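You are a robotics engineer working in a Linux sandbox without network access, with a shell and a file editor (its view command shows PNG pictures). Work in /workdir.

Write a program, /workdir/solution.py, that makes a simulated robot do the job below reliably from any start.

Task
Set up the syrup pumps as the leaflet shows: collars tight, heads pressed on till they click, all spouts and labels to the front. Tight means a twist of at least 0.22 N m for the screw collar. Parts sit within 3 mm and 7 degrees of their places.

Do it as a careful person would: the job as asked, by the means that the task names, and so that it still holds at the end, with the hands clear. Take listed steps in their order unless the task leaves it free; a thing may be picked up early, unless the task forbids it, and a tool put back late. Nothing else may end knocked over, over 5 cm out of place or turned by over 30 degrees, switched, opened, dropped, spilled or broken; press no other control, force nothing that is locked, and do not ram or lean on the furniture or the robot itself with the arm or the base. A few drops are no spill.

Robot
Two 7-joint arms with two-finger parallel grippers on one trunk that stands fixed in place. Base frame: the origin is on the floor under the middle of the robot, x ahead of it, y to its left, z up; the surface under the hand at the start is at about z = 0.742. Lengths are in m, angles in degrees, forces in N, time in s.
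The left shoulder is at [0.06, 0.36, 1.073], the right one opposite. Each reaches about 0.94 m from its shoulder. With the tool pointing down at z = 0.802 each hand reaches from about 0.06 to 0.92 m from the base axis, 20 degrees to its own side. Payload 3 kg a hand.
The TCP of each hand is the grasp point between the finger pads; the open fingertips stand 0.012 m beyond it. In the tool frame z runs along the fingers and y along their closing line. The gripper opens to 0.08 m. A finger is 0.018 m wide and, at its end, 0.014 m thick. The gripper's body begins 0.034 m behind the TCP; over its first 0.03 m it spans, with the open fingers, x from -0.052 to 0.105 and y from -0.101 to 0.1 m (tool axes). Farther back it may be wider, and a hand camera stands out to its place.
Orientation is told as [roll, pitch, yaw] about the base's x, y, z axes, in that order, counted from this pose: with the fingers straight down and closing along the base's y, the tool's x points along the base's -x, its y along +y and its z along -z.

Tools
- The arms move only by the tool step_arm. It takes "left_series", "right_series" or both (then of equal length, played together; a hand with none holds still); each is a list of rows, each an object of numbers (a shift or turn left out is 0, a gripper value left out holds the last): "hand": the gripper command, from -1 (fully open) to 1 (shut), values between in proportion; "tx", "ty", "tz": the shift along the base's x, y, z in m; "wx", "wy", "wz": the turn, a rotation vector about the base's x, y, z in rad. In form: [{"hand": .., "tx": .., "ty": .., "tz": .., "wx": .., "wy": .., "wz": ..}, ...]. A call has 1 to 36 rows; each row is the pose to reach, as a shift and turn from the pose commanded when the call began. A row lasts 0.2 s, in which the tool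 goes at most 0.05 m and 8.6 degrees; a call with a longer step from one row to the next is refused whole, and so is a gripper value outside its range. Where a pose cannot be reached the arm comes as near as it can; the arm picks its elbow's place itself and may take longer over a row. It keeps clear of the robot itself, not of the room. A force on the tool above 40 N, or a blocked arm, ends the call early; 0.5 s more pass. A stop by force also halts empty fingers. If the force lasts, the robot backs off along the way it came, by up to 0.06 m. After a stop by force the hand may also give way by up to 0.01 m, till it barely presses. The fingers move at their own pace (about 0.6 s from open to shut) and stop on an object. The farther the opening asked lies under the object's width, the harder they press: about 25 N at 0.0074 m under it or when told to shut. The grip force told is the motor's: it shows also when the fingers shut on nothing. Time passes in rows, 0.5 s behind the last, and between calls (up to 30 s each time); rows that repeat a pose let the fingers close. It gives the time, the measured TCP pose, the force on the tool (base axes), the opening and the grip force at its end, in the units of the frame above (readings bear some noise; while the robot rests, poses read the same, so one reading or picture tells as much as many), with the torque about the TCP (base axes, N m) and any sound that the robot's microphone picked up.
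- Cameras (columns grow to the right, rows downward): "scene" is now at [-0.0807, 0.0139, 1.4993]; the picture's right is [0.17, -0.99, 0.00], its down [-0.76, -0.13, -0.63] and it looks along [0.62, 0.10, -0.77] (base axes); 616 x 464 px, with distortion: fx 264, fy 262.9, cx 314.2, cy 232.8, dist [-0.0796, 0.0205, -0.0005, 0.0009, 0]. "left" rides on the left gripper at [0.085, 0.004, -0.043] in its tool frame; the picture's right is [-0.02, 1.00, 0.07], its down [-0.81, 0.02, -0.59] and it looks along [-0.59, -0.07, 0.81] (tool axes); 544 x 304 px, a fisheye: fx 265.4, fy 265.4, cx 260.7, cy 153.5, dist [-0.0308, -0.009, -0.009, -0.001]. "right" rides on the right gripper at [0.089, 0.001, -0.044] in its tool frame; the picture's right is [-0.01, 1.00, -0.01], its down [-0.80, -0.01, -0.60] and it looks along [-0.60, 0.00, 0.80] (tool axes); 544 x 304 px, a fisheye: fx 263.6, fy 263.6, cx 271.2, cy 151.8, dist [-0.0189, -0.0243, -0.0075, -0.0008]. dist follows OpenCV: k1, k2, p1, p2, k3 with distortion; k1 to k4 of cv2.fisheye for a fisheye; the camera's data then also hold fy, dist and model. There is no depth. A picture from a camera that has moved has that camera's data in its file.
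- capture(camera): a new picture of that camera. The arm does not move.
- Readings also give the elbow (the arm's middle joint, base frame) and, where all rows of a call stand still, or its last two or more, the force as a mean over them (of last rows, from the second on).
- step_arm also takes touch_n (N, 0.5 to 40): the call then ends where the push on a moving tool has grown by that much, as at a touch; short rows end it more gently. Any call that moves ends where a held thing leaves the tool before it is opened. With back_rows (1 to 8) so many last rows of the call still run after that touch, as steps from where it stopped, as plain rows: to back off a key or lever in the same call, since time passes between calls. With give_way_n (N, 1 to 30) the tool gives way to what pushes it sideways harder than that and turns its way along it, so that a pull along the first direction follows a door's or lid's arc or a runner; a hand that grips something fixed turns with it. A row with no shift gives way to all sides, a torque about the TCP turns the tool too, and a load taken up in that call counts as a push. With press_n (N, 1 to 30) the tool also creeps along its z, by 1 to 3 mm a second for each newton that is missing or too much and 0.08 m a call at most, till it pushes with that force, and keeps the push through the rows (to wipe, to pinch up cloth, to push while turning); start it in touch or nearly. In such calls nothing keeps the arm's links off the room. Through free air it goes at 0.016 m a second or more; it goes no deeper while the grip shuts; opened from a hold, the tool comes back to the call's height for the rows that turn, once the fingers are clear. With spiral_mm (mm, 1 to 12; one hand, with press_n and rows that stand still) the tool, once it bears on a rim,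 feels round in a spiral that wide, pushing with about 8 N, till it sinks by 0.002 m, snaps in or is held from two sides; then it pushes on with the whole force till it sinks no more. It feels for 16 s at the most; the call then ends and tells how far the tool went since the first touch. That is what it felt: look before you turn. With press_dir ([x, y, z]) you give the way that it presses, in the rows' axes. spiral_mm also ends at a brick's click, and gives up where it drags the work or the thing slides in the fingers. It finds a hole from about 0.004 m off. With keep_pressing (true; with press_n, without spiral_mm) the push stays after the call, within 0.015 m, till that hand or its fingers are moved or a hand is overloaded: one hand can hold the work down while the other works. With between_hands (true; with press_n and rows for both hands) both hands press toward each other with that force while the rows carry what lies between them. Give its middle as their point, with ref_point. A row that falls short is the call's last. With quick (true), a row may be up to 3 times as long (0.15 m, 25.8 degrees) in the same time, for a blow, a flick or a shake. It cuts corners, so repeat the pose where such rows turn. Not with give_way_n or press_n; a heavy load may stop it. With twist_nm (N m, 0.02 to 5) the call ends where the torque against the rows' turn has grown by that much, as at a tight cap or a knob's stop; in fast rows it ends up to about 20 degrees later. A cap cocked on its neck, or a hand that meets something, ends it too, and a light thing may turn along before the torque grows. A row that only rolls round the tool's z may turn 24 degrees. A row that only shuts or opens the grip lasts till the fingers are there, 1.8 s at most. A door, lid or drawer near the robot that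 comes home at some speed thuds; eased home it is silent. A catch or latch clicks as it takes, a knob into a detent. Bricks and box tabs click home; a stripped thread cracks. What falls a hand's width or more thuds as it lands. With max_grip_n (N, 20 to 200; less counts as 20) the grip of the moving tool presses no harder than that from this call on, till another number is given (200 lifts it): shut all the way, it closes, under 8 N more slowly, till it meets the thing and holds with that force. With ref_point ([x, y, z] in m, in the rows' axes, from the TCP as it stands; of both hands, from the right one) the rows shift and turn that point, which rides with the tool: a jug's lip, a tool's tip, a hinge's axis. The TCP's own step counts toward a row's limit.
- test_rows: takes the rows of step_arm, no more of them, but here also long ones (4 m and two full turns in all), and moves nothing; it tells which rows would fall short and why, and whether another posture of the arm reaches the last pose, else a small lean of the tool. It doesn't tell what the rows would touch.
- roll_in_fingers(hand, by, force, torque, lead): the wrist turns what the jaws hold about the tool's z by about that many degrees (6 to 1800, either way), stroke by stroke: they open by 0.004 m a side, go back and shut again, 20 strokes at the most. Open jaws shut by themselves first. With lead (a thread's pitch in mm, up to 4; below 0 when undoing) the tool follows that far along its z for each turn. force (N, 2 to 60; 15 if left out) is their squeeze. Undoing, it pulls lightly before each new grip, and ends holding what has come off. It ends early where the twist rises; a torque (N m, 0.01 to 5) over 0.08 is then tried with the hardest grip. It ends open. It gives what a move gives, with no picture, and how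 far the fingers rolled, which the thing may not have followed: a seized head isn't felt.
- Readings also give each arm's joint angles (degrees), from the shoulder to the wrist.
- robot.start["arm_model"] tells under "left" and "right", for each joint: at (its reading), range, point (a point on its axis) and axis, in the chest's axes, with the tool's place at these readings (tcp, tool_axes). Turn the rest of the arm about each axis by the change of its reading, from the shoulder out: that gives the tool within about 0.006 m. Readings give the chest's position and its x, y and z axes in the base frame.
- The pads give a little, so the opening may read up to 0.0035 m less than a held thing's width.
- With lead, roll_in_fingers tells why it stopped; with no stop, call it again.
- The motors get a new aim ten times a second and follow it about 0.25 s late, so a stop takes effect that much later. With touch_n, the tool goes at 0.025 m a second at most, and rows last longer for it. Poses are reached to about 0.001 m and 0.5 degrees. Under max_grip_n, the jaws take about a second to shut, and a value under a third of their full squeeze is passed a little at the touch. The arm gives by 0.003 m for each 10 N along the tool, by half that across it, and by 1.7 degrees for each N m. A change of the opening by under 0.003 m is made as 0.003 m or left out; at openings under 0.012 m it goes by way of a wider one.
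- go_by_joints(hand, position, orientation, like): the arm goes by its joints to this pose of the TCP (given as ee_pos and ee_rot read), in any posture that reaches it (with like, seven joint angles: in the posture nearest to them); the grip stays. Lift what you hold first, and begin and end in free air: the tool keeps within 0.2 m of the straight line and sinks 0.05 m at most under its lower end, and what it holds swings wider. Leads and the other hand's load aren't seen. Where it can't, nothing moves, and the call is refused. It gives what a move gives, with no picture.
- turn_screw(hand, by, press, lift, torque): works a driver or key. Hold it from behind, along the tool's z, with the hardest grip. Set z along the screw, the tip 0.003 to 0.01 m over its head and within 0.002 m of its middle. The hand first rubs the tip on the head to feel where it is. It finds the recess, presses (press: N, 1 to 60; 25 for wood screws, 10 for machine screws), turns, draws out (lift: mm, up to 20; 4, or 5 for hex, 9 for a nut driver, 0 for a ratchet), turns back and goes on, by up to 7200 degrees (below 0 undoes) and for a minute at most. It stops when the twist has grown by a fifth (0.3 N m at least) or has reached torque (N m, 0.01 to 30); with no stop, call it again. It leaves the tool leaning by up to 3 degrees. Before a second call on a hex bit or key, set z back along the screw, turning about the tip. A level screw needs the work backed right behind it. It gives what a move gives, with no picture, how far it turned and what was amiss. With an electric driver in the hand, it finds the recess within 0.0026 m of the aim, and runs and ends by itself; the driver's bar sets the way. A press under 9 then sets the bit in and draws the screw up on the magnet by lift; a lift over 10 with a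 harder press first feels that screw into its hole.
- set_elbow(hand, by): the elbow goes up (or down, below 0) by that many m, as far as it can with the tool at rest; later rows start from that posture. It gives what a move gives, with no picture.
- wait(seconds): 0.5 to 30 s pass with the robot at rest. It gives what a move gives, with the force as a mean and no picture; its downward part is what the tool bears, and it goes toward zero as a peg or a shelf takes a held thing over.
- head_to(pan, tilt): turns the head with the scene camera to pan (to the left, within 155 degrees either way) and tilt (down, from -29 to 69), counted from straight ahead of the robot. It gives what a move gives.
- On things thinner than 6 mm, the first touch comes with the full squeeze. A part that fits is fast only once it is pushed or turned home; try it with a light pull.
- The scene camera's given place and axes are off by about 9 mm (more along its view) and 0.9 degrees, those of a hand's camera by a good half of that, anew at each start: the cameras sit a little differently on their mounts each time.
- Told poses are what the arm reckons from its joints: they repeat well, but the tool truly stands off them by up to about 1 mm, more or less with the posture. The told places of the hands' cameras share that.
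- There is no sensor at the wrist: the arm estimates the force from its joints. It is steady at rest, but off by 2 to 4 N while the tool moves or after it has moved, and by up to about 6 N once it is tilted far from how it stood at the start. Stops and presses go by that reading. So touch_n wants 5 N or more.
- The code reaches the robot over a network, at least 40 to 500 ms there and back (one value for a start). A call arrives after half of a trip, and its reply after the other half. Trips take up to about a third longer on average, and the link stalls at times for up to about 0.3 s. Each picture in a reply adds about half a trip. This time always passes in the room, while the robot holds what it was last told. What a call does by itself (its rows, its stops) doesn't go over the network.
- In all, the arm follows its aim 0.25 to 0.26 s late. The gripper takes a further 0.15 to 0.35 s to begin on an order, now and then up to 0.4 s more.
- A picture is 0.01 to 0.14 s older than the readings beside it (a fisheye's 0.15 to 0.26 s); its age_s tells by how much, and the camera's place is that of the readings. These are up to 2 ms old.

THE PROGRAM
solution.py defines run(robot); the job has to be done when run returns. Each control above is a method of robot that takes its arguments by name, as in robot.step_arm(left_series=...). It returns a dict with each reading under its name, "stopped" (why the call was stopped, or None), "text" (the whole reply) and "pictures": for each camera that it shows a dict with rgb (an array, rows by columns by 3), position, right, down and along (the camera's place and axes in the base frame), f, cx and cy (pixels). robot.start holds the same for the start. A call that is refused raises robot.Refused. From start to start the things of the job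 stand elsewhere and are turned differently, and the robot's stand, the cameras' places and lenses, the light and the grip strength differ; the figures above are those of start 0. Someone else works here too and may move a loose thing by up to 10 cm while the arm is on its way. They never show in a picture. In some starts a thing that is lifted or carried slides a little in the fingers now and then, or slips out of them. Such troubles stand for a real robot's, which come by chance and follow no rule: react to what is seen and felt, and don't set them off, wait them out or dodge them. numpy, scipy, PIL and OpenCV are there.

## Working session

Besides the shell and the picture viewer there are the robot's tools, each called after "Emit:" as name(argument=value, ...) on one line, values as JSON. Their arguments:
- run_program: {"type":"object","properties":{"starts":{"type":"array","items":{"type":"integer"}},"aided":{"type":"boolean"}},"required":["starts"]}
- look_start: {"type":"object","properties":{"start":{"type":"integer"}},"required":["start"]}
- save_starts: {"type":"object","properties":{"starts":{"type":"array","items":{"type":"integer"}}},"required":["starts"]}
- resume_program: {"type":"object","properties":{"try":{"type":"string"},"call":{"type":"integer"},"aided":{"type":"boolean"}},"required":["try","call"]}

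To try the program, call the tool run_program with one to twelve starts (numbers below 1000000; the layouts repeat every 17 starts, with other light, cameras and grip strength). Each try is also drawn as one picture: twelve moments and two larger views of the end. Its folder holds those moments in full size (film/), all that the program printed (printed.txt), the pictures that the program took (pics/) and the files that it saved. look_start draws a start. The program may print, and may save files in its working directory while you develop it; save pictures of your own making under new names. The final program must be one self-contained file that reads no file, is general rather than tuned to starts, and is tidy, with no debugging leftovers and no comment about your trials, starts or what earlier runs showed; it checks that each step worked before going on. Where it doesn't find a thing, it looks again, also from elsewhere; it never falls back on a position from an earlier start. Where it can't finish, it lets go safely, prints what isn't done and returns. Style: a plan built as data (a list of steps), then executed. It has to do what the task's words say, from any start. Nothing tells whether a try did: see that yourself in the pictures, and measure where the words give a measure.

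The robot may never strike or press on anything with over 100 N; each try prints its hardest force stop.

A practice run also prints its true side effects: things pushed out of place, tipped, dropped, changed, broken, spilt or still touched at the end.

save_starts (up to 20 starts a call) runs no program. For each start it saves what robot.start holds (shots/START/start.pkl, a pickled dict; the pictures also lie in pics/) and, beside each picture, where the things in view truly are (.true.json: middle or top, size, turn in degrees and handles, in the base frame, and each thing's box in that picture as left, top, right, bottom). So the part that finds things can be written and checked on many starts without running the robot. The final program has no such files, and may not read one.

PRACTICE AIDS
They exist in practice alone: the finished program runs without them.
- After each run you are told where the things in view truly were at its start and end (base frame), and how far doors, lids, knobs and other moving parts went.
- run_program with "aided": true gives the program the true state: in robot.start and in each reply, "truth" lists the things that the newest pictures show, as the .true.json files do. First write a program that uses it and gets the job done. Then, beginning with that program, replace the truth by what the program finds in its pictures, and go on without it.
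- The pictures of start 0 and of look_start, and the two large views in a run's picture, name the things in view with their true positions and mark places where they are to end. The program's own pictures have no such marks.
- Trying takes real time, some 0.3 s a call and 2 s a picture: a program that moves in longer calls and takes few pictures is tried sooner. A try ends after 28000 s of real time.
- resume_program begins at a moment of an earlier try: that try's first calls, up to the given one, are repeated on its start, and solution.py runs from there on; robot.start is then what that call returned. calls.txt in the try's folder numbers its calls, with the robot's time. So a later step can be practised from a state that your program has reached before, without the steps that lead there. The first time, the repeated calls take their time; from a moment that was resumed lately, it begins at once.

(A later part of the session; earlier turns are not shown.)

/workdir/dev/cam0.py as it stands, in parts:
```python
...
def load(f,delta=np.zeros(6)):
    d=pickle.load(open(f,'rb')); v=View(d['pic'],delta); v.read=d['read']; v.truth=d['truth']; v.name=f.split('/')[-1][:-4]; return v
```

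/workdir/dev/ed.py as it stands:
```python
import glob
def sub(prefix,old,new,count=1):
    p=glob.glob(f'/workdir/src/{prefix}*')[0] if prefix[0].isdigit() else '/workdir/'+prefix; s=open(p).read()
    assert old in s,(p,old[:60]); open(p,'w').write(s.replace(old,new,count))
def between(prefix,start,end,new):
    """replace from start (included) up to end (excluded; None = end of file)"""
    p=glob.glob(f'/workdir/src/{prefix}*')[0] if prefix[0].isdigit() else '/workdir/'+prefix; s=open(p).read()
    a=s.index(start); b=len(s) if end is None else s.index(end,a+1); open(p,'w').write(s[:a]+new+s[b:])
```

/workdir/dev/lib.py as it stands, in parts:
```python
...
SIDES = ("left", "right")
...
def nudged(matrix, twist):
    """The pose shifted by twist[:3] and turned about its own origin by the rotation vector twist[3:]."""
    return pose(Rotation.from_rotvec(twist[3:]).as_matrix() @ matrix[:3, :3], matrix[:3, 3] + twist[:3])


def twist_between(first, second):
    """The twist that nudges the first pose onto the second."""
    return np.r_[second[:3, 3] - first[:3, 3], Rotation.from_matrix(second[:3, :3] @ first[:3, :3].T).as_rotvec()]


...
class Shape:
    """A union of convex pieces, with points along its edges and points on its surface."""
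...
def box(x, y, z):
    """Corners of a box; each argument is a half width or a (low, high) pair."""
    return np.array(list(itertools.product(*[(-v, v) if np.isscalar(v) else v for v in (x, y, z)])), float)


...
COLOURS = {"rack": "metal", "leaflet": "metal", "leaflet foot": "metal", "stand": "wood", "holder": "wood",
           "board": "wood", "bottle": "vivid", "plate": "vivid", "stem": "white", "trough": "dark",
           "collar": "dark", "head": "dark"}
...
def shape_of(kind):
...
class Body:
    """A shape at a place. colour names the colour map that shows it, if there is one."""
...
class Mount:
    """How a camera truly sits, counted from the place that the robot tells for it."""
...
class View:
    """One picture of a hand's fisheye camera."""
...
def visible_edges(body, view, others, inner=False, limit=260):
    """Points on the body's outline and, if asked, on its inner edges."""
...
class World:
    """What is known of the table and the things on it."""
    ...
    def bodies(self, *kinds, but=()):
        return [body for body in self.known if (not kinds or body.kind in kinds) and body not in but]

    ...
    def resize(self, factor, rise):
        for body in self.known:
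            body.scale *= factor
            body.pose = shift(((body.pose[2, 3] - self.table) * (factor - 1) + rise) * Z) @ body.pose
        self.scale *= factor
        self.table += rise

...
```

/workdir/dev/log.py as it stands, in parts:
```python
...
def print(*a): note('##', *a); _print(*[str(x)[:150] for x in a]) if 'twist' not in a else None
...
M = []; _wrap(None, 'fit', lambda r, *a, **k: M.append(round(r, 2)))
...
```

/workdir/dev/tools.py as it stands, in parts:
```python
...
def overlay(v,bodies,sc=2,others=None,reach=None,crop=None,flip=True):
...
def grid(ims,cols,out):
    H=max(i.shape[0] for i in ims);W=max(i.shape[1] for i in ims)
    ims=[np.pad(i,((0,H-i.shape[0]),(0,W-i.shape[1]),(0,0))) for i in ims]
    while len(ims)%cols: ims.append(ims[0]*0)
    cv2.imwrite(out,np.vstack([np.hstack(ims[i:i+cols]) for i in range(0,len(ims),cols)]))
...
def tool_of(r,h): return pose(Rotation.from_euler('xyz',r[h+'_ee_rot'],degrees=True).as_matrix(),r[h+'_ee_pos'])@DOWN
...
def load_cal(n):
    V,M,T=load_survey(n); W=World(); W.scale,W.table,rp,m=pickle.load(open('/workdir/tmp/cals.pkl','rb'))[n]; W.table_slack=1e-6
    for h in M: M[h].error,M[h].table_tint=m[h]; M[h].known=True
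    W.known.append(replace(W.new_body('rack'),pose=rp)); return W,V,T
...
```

```bash
cd /workdir && cat >> dev/tools.py <<'E'
class Run:
    """Run('014_start3'): .view(call) .world(i snap) .snaps .truth(call)"""
    def __init__(s,name):
        s.name=name; d=pickle.load(open(glob.glob(f'/workdir/runs/*{name}/log.pkl')[-1],'rb')); s.__dict__.update(log=d['log'],snaps=d['snaps'],start=d['start'],w=d['world'])
        s.M={h:Mount(e,True,t) for h,(e,t) in d['mounts'].items()}; s.caps=[i+1 for i,l in enumerate(s.log) if l[0]=='capture']
    @lru_cache(40)
    def view(s,c):
        n,k,d=s.log[c-1]; h=k['camera']; p=d['pictures'][h]; v=View({**p,'rgb':cv2.imdecode(p['rgb'],1)},s.M[h],tool_of(d,h),d[h+'_width']); v.call=c; v.side=h; return v
    def truth(s,c): return s.log[c-1][2].get('truth')
    def at(s,c,tag=None):
        return s.state([x for x in s.snaps if x[0]<=c and tag in(None,x[1])][-1])
    def state(s,x):
        W=World(); W.table,W.scale,W.outline=s.w; W.table_slack=1e-6
        W.known=[Body(k,shape_of(k),p,sc,COLOURS[k],f) for k,f,p,sc in x[2]]
        return W,(W.known[x[3]] if x[3] is not None else None),[s.view(i) for i in x[4]]
E
cat > tmp/t.py <<'E'
import sys; sys.path.insert(0,'dev')
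from tools import *
r=Run('014_start3'); ims=[]
for c in (80,52):
    W,p,V=r.at(c); ims.append(overlay(V[0],W.bodies('rack'),3,W.known))
grid(ims,1,'tmp/a.png')
E
python3 tmp/t.py; grep -A12 'STEP seat the berry bottle' runs/014_start3/log.txt | cut -c1-130
```

```text
[255] STEP seat the berry bottle (bay 2) t 517 cpu 67
[259]    confirm True 0.51 0.49 moved 1.2 0.3 err 0.1 0.9 1.4 yaw -91 tilt 1/0
[259]    face_front False [0.09 0.35 0.5  0.5 ] moved 0.0 90.0 err 0.1 0.9 1.4 yaw -1 tilt 1/0
[261]    face_front False [0.03 0.35 0.5  0.5 ] moved 0.0 0.0 err 0.1 0.9 1.4 yaw -1 tilt 1/0
[263]    face_front True [0.03 0.35 0.5  0.94] moved 0.0 0.0 err 0.1 0.9 1.4 yaw -1 tilt 1/0
[263]    legs [('left', 55, 0, 'lean', 0, [0.646, 0.003, 0.754])] True from [0.59  0.227 0.807]
[266]    track  0.52 moved 0.7 0.4 err -0.6 0.7 1.4 yaw -1 tilt 1/0
[269]    track  0.46 moved 0.8 1.0 err -1.3 1.1 1.4 yaw -0 tilt 1/0
[274]    measure_load  0.66 moved 2.0 1.7 err -0.4 1.6 1.9 yaw -1 tilt 2/1
[276]     step_arm left [0.647  0.0003 0.8728] F [3.2, 2.4, -1.0] stopped in row 6 (left hand): the force on the tool changed by a
[278]    measure_load  0.62 moved 1.0 1.4 err -0.4 1.4 2.4 yaw -3 tilt 1/1
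[280]     step_arm left [ 0.6469 -0.0004  0.8728] F [1.1, 1.5, -0.9] stopped in row 4 (left hand): the force on the tool changed b
[282]    measure_load  0.63 moved 0.3 0.2 err -0.6 1.3 2.4 yaw -3 tilt 0/2Traceback (most recent call last):
  File "/workdir/tmp/t.py", line 5, in <module>
    W,p,V=r.at(c); ims.append(overlay(V[0],W.bodies('rack'),3,W.known))
          ~~~~^^^
  File "/workdir/dev/tools.py", line 89, in at
    return s.state([x for x in s.snaps if x[0]<=c and tag in(None,x[1])][-1])
           ~~~~~~~^^^^^^^^^^^^^^^^^^^^^^^^^^^^^^^^^^^^^^^^^^^^^^^^^^^^^^^^^^^
  File "/workdir/dev/tools.py", line 93, in state
    return W,(W.known[x[3]] if x[3] is not None else None),[s.view(i) for i in x[4]]
                                                            ~~~~~~^^^
  File "/workdir/dev/tools.py", line 86, in view
    n,k,d=s.log[c-1]; h=k['camera']; p=d['pictures'][h]; v=View({**p,'rgb':cv2.imdecode(p['rgb'],1)},s.M[h],tool_of(d,h),d[h+'_width']); v.call=c; v.side=h; return v
                                                                                                            ~~~~~~~^^^^^
  File "/workdir/dev/tools.py", line 29, in tool_of
    def tool_of(r,h): return pose(Rotation.from_euler('xyz',r[h+'_ee_rot'],degrees=True).as_matrix(),r[h+'_ee_pos'])@DOWN
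                                                            ~^^^^^^^^^^^^^
KeyError: 'right_ee_rot'
```

View /workdir/tmp/a.png

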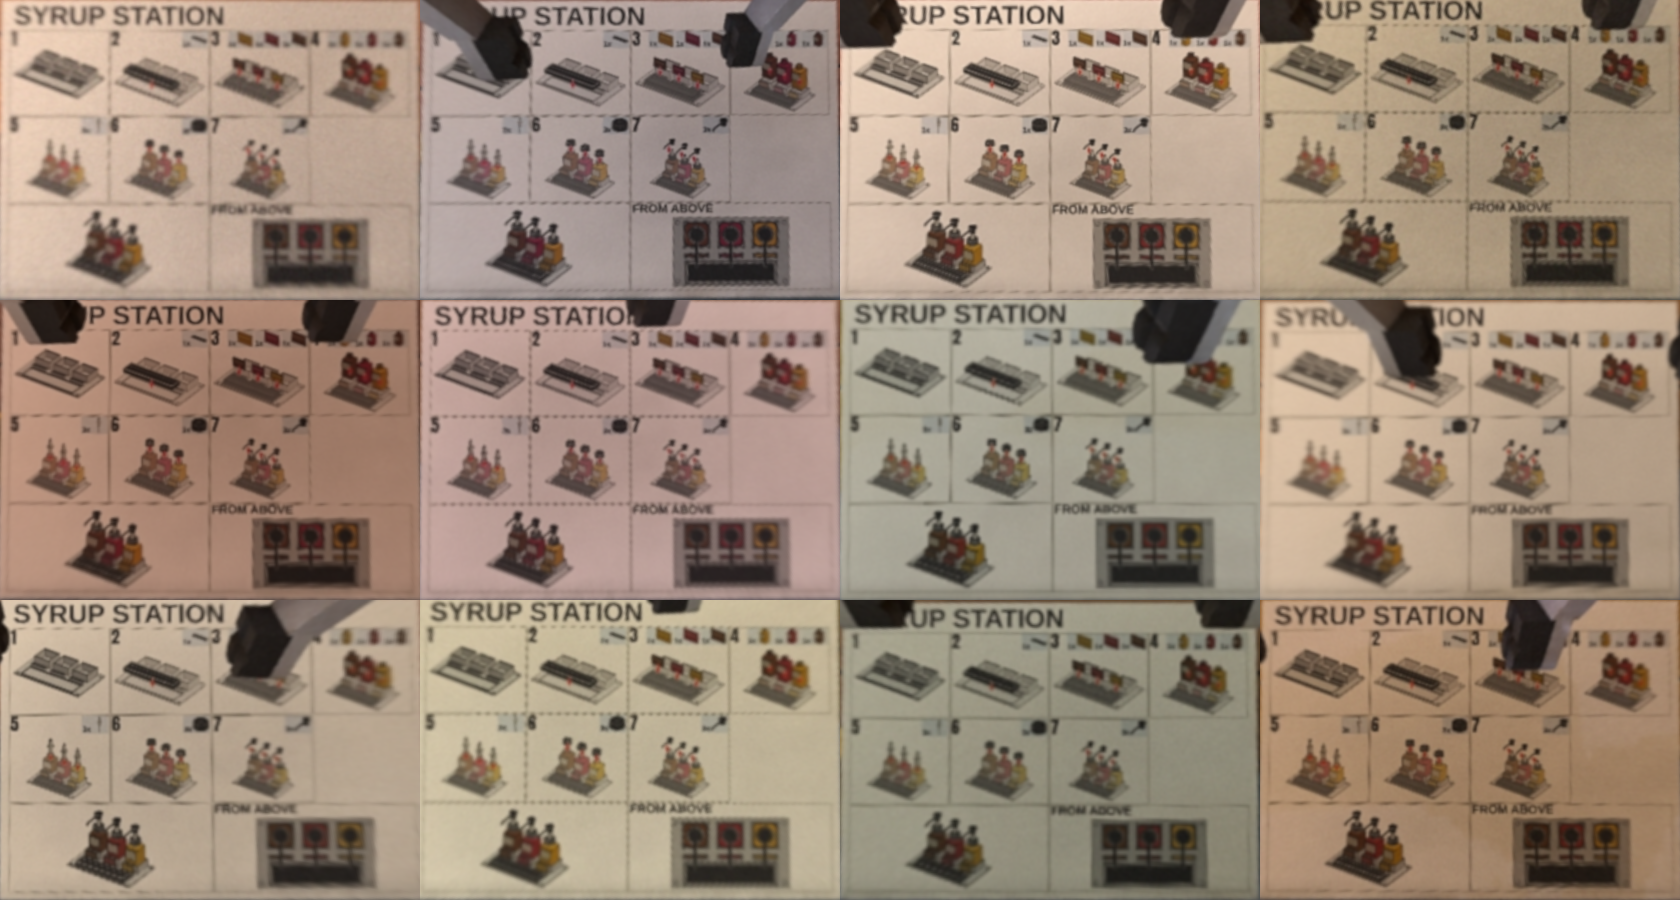

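```bash
cd /workdir && cd dev && python3 - <<'E'
from ed import *
sub('dev/tools.py',"""    @lru_cache(40)
    def view""","""        cur=dict(s.start)
        for l in s.log: cur.update(l[2]); l[2].update({k:v for k,v in cur.items() if k.startswith(('left_','right_'))})
    @lru_cache(40)
    def view""")
E
cd ..; sed -i "s/W.bodies('rack'),3,W.known/W.bodies('rack'),2.4,W.known/" tmp/t.py; python3 tmp/t.py && echo ok
```

```text
ok
```

View /workdir/tmp/a.png

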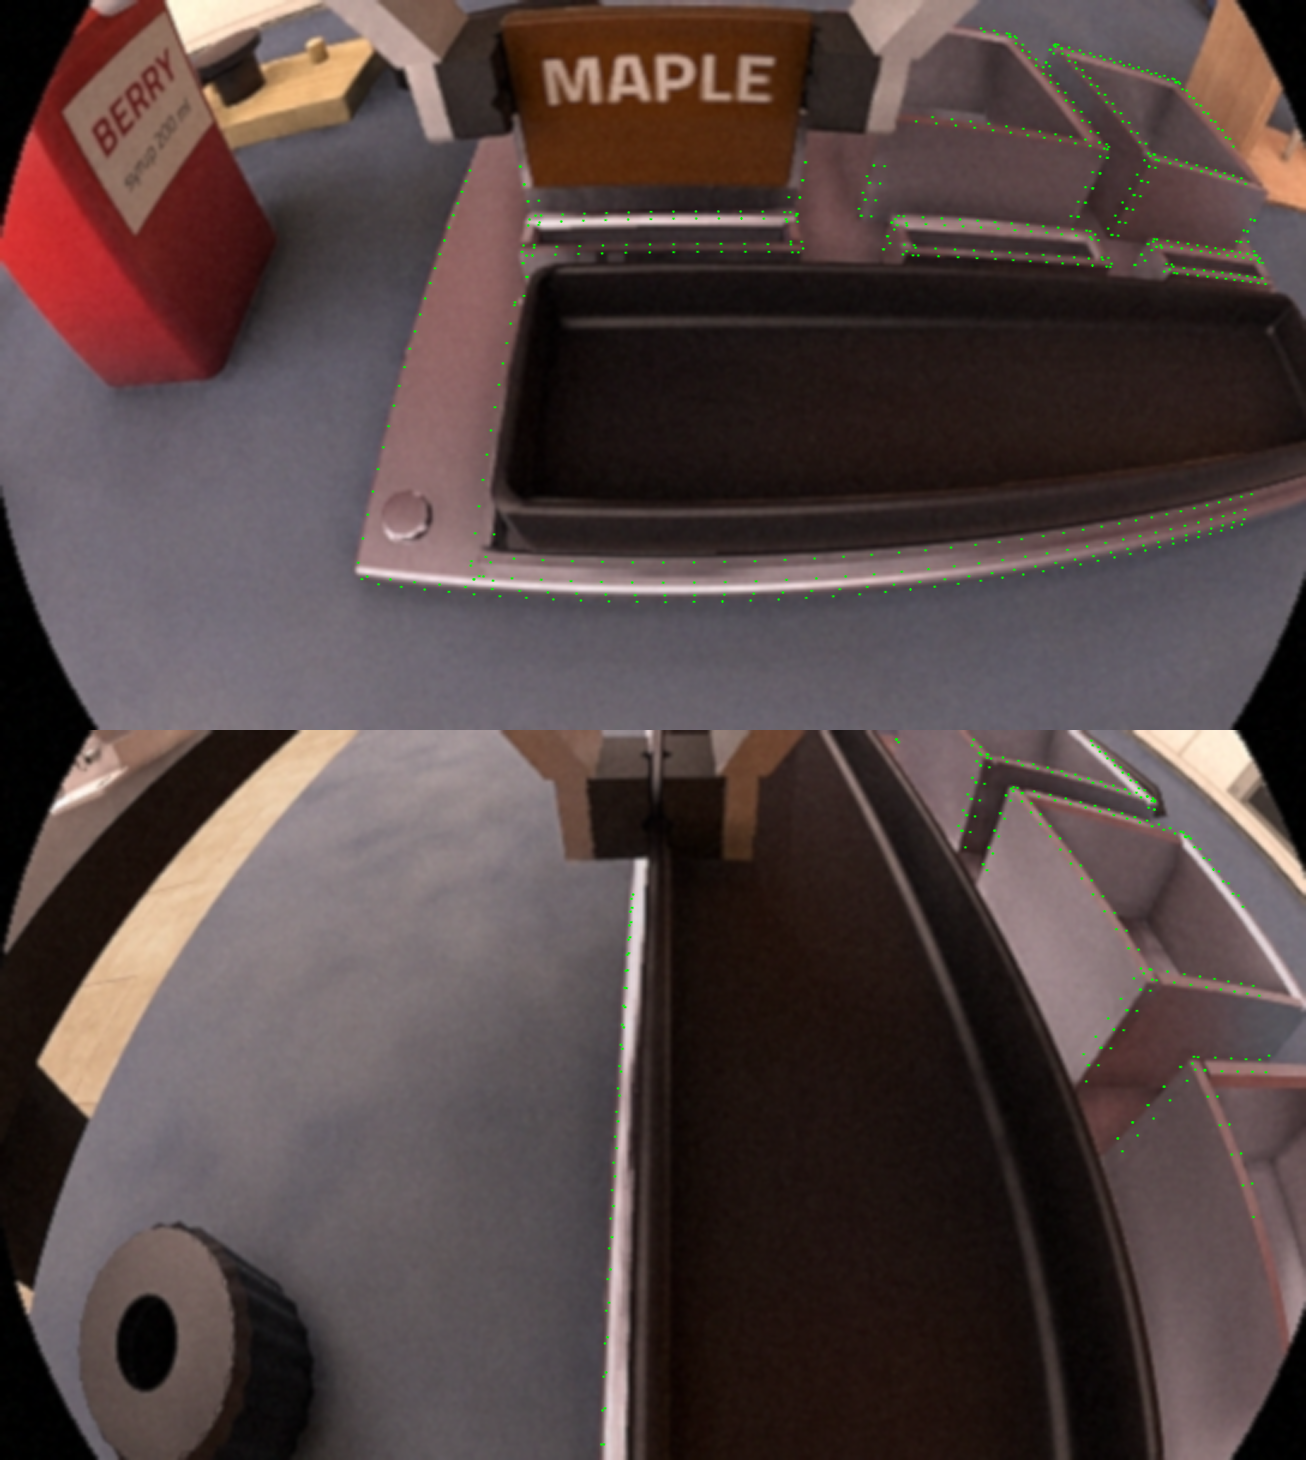

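```bash
cd /workdir && cat > tmp/t.py <<'E'
import sys; sys.path.insert(0,'dev')
from tools import *
ims=[]
for n in (35,26,27):
    W,V,T=load_cal(n); vs=[v for v in V if v.side=='right']; v=vs[2]
    im=np.median([x.image for x in vs],0); sc=4
    im=cv2.resize(np.clip(255*(im/255)**.6,0,255).astype(np.uint8)[...,::-1],None,fx=sc,fy=sc,interpolation=cv2.INTER_CUBIC)
    b=Body('tip',Shape([box(9,(40*s,54.3*s),(-6,12)) for s in(-1,1)],2.),v.fingers.pose); v.fingers=None
    for p in visible_edges(b,v,[],True).pixels: cv2.circle(im,tuple(np.int32(((p+.5)*sc-.5)*16)),14,(0,255,0),-1,cv2.LINE_AA,4)
    ims.append(im[215*sc:,90*sc:450*sc][::-1,::-1])
grid(ims,1,'tmp/a.png')
E
python3 tmp/t.py
```

```text
(no output)
```

View /workdir/tmp/a.png

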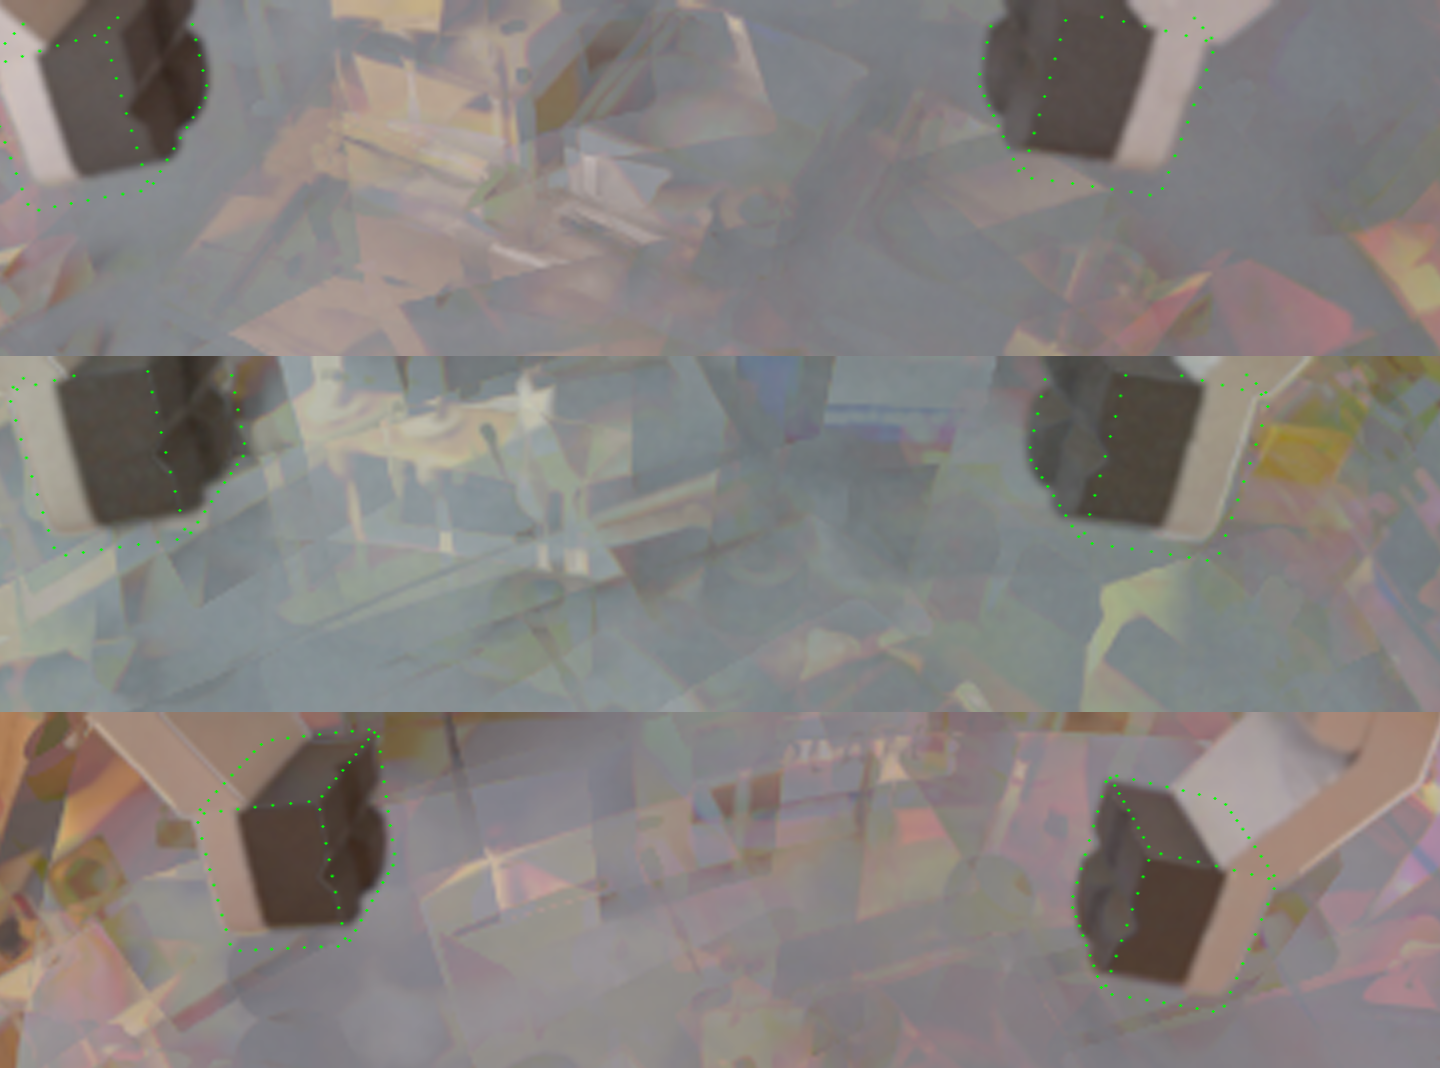

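```bash
cd /workdir && grep -B6 -A3 '##' runs/014_start3/log.txt | cut -c1-200 | head -14; python3 - <<'E'
import sys; sys.path.insert(0,'dev')
from tools import *
r=Run('014_start3')
print(r.log[31][2]['text']); print(r.log[31][2]['stopped'])
for n,k,d in r.log[-5:]: print(n,[len(v) if type(v)==list else v for v in k.values()],d['left_ee_pos'],d['left_ee_rot'],d['left_width'],d['left_wrist_force'],np.round(list(k.get('left_series',[{}])[-1].values()),4))
E
```

```text
[334]    measure_load  0.68 moved 0.3 0.5 err -0.3 1.4 3.0 yaw -1 tilt 0/2
[336]     step_arm left [ 0.6458 -0.0006  0.8515] F [3.0, 4.0, -2.1] stopped in row 5 (left hand): the force on the tool changed by as much as was asked; the commanded pose now li
[338]    measure_load  0.76 moved 3.6 2.4 err 0.2 1.4 2.1 yaw -1 tilt 2/2
[340]     step_arm left [ 0.6469 -0.0011  0.8571] F [1.9, 2.8, -1.2] stopped in row 3 (left hand): the force on the tool changed by as much as was asked; the commanded pose now li
[342]    measure_load  0.73 moved 3.2 2.0 err -0.2 2.3 1.8 yaw -1 tilt 2/2
[344]     step_arm left [0.6475 0.0009 0.855 ] F [-1.7, 5.1, -2.4] stopped in row 4 (left hand): the force on the tool changed by as much as was asked; the commanded pose now li
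[345] ## seat the berry bottle (bay 2): the bottle does not go into its seat
[347] ## "the {self.side} arm did not arrive: {reply['stopped'] or 'it fell short'}")
<run_path>.Trouble: the left arm did not arrive: it fell short

[347] Traceback (most recent call last):
stopped in row 7 (left hand): the force on the tool changed by as much as was asked; the commanded pose now lies on the row's line, as far along as the tool got
stopped in row 7 (left hand): the force on the tool changed by as much as was asked; the commanded pose now lies on the row's line, as far along as the tool got
step_arm [2] [0.6478, 0.0009, 0.862] [-0.7, -1.6, -87.6] 0.0554 [-3.1, 3.6, -3.8] [ 0.0016  0.     -0.0004 -0.0405 -0.0039  0.0034]
step_arm [8, 5.5] [0.6475, 0.0009, 0.855] [-0.4, -1.8, -87.5] 0.0554 [-1.7, 5.1, -2.4] [ 0.0004 -0.0021 -0.0232 -0.0105 -0.0113  0.0037]
step_arm [2] [0.6479, 0.0002, 0.86] [-0.6, -1.6, -87.6] 0.0554 [-2.8, 5.2, -3.4] [0.    0.    0.006 0.    0.    0.   ]
step_arm [2] [0.6479, 0.0003, 0.8599] [-0.6, -1.7, -87.6] 0.0733 [0.7, 2.7, -2.4] [ 0.     0.     0.     0.     0.     0.    -0.835]
step_arm [6] [0.6491, -0.0004, 0.9169] [0.2, -2.4, -87.3] 0.0733 [2.6, 0.7, -1.9] [0.0005 0.0017 0.0552 0.     0.     0.    ]
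```

```bash
cd /workdir && cat > tmp/t.py <<'E'
import sys; sys.path.insert(0,'dev')
from tools import *
r=Run('014_start3'); cmd={h:tool_of(r.start,h) for h in SIDES}
for i,(n,k,d) in enumerate(r.log,1):
    if n!='step_arm': continue
    h='left' if 'left_series' in k else 'right'; tw=np.array([k[h+'_series'][-1][x] for x in('tx','ty','tz','wx','wy','wz')]); m=tool_of(d,h)
    if d['stopped']: tw=tw*((m[:3,3]-cmd[h][:3,3])@tw[:3]/(tw[:3]@tw[:3]))
    cmd[h]=nudged(cmd[h],tw); e=twist_between(cmd[h],m)
    if 68<i<92 or 262<i<290: print(i,h[0],'mv',(tw[:3]*1e3).round(1),np.degrees(tw[3:]).round(1),'err',(e[:3]*1e3).round(1),np.degrees(e[3:]).round(1),'S'*bool(d['stopped']))
E
python3 tmp/t.py
```

```text
70 r mv [ 83.9 -66.3 -16.9] [  19.6  -11.  -157. ] err [ 0.5 -0.4  0. ] [-0.2 -0.1  0.2] 
71 r mv [  0.    0.5 -91.8] [ 0.1  0.3 -0.1] err [0.5 0.2 0. ] [-0.2  0.2  0.1] 
73 r mv [ 3.6 -1.2 -0. ] [ 0.1 -0.3  0.2] err [ 0.4  0.1 -0.2] [-0.3  0.   0. ] 
74 r mv [  0.1   0.1 -31.8] [0.1 0.2 0.1] err [-0.1 -0.2 -0.2] [ 0.1 -0.1 -0.1] 
76 r mv [0. 0. 0.] [0. 0. 0.] err [-0.2 -0.2 -0.1] [ 0.1 -0.1 -0.1] 
77 r mv [  0.    0.  140.3] [0. 0. 0.] err [-0.  -0.2 -0.2] [ 0.1 -0.1 -0.1] 
78 r mv [ 45.9 462.4  -0.1] [   0.1    0.6 -160.3] err [ 0.1 -0.  -0.7] [0.1 0.2 0.2] 
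79 r mv [  -0.1   -0.1 -113.8] [-0.2 -0.1 -0.2] err [ 0.3 -0.4 -0.4] [ 0.3 -0.1  0.4] 
81 r mv [ 0.4  0.8 -1.2] [-0.4  0.2 -0.6] err [-0.1  0.5 -0.3] [0.2 0.1 0.4] 
82 r mv [  0.1  -0.4 -12.1] [ 0.  -0.1 -0. ] err [-0.2  0.1 -0. ] [0.2 0.3 0.4] S
83 r mv [0. 0. 6.] [0. 0. 0.] err [-0.  -0.2 -0. ] [0.2 0.2 0.4] 
85 r mv [ 0.   0.1 -0.7] [-0.3  0.1  0.1] err [-0.2 -0.1 -0.5] [-0.   0.1  0.3] 
86 r mv [ 0.1 -0.  -5.4] [0. 0. 0.] err [-0.5  0.5 -0. ] [-0.   0.1  0.3] S
87 r mv [0. 0. 6.] [0. 0. 0.] err [0.3 0.3 0.1] [-0.   0.1  0.3] 
89 r mv [ 0.5 -0.6 -1.2] [ 0.6 -1.3  1. ] err [0.  0.1 0. ] [ 0.1 -0.2  0.1] 
90 r mv [ 0.1  0.  -4.5] [-0.   0.1  0. ] err [ 0.3 -0.2  0. ] [-0.  -0.2  0. ] S
91 r mv [0. 0. 6.] [0. 0. 0.] err [-0.2  0.6 -0.6] [ 0.1 -0.2  0. ] 
264 l mv [ 28.4  64.5 -14.2] [ -9.4  14.1 -54.8] err [ 0.   6.3 -1. ] [-0.9  1.5 -0.6] 
265 l mv [ -0.5  -0.6 -16.5] [ 0.3  0.1 -0. ] err [-0.6  6.4 -1. ] [-0.5  1.5 -0.6] 
267 l mv [-0.  -0.3 -0.1] [-0.3  0.1 -0.4] err [-0.6  5.8 -0.9] [-0.8  1.3 -0.7] 
268 l mv [ -0.4   0.3 -54.1] [0.3 0.1 0.1] err [ 0.2  5.9 -0.8] [-0.9  1.2 -0.8] 
270 l mv [0. 0. 0.] [0. 0. 0.] err [ 0.   6.  -0.6] [-0.7  1.6 -0.9] 
271 l mv [  0.    0.  145.5] [0. 0. 0.] err [-0.6  6.3 -0.9] [-0.7  1.6 -0.9] 
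272 l mv [  56.8 -226.2   -0. ] [ -0.4  -0.7 -93.3] err [-0.4  5.7 -0.7] [ 1.7  0.6 -0.8] 
273 l mv [ -0.2   0.6 -95.8] [ 0.  0. -0.] err [-0.2  5.6 -1. ] [ 1.7  0.6 -0.8] 
275 l mv [ 0.4 -1.1 -1. ] [ 1.5 -0.4  0.7] err [-0.2  5.8 -1. ] [ 1.5  0.6 -0.6] 
276 l mv [  0.   -0.  -12.8] [ 0.   0.  -0.1] err [-0.2  5.9 -0. ] [ 1.5  0.6 -0.5] S
277 l mv [0. 0. 6.] [0. 0. 0.] err [-0.6  6.  -0.1] [ 1.5  0.6 -0.5] 
279 l mv [ 0.4 -0.5 -1.3] [ 0.9 -0.1  1. ] err [-0.3  5.8  0.1] [ 1.5  0.8 -1. ] 
280 l mv [-0.   0.  -4.8] [-0.  -0.   0.1] err [-0.7  5.6  0. ] [ 1.5  0.9 -0.5] S
281 l mv [0. 0. 6.] [0. 0. 0.] err [-0.1  5.8  0. ] [ 1.5  0.8 -0.5] 
283 l mv [ 1.   0.1 -0.8] [-0.2 -0.3 -0.1] err [-0.1  5.6  0.2] [ 1.8  0.6 -0.5] 
284 l mv [ 0.   0.  -4.6] [-0.  0. -0.] err [-0.2  5.2  0. ] [ 1.8  0.5 -0.5] S
285 l mv [0. 0. 6.] [0. 0. 0.] err [-0.2  5.6 -0.3] [ 1.8  0.5 -0.5] 
287 l mv [-0.7  1.4 -0.5] [-0.5  0.3 -0.6] err [-0.5  5.1 -0.1] [ 1.8  0.7 -0.4] 
288 l mv [ 0.   0.1 -5.8] [ 0. -0. -0.] err [-0.6  5.9  0.1] [ 1.8  0.9 -0.4] S
289 l mv [0. 0. 6.] [0. 0. 0.] err [-0.6  6.2  0.1] [ 1.8  0.8 -0.4] 
```

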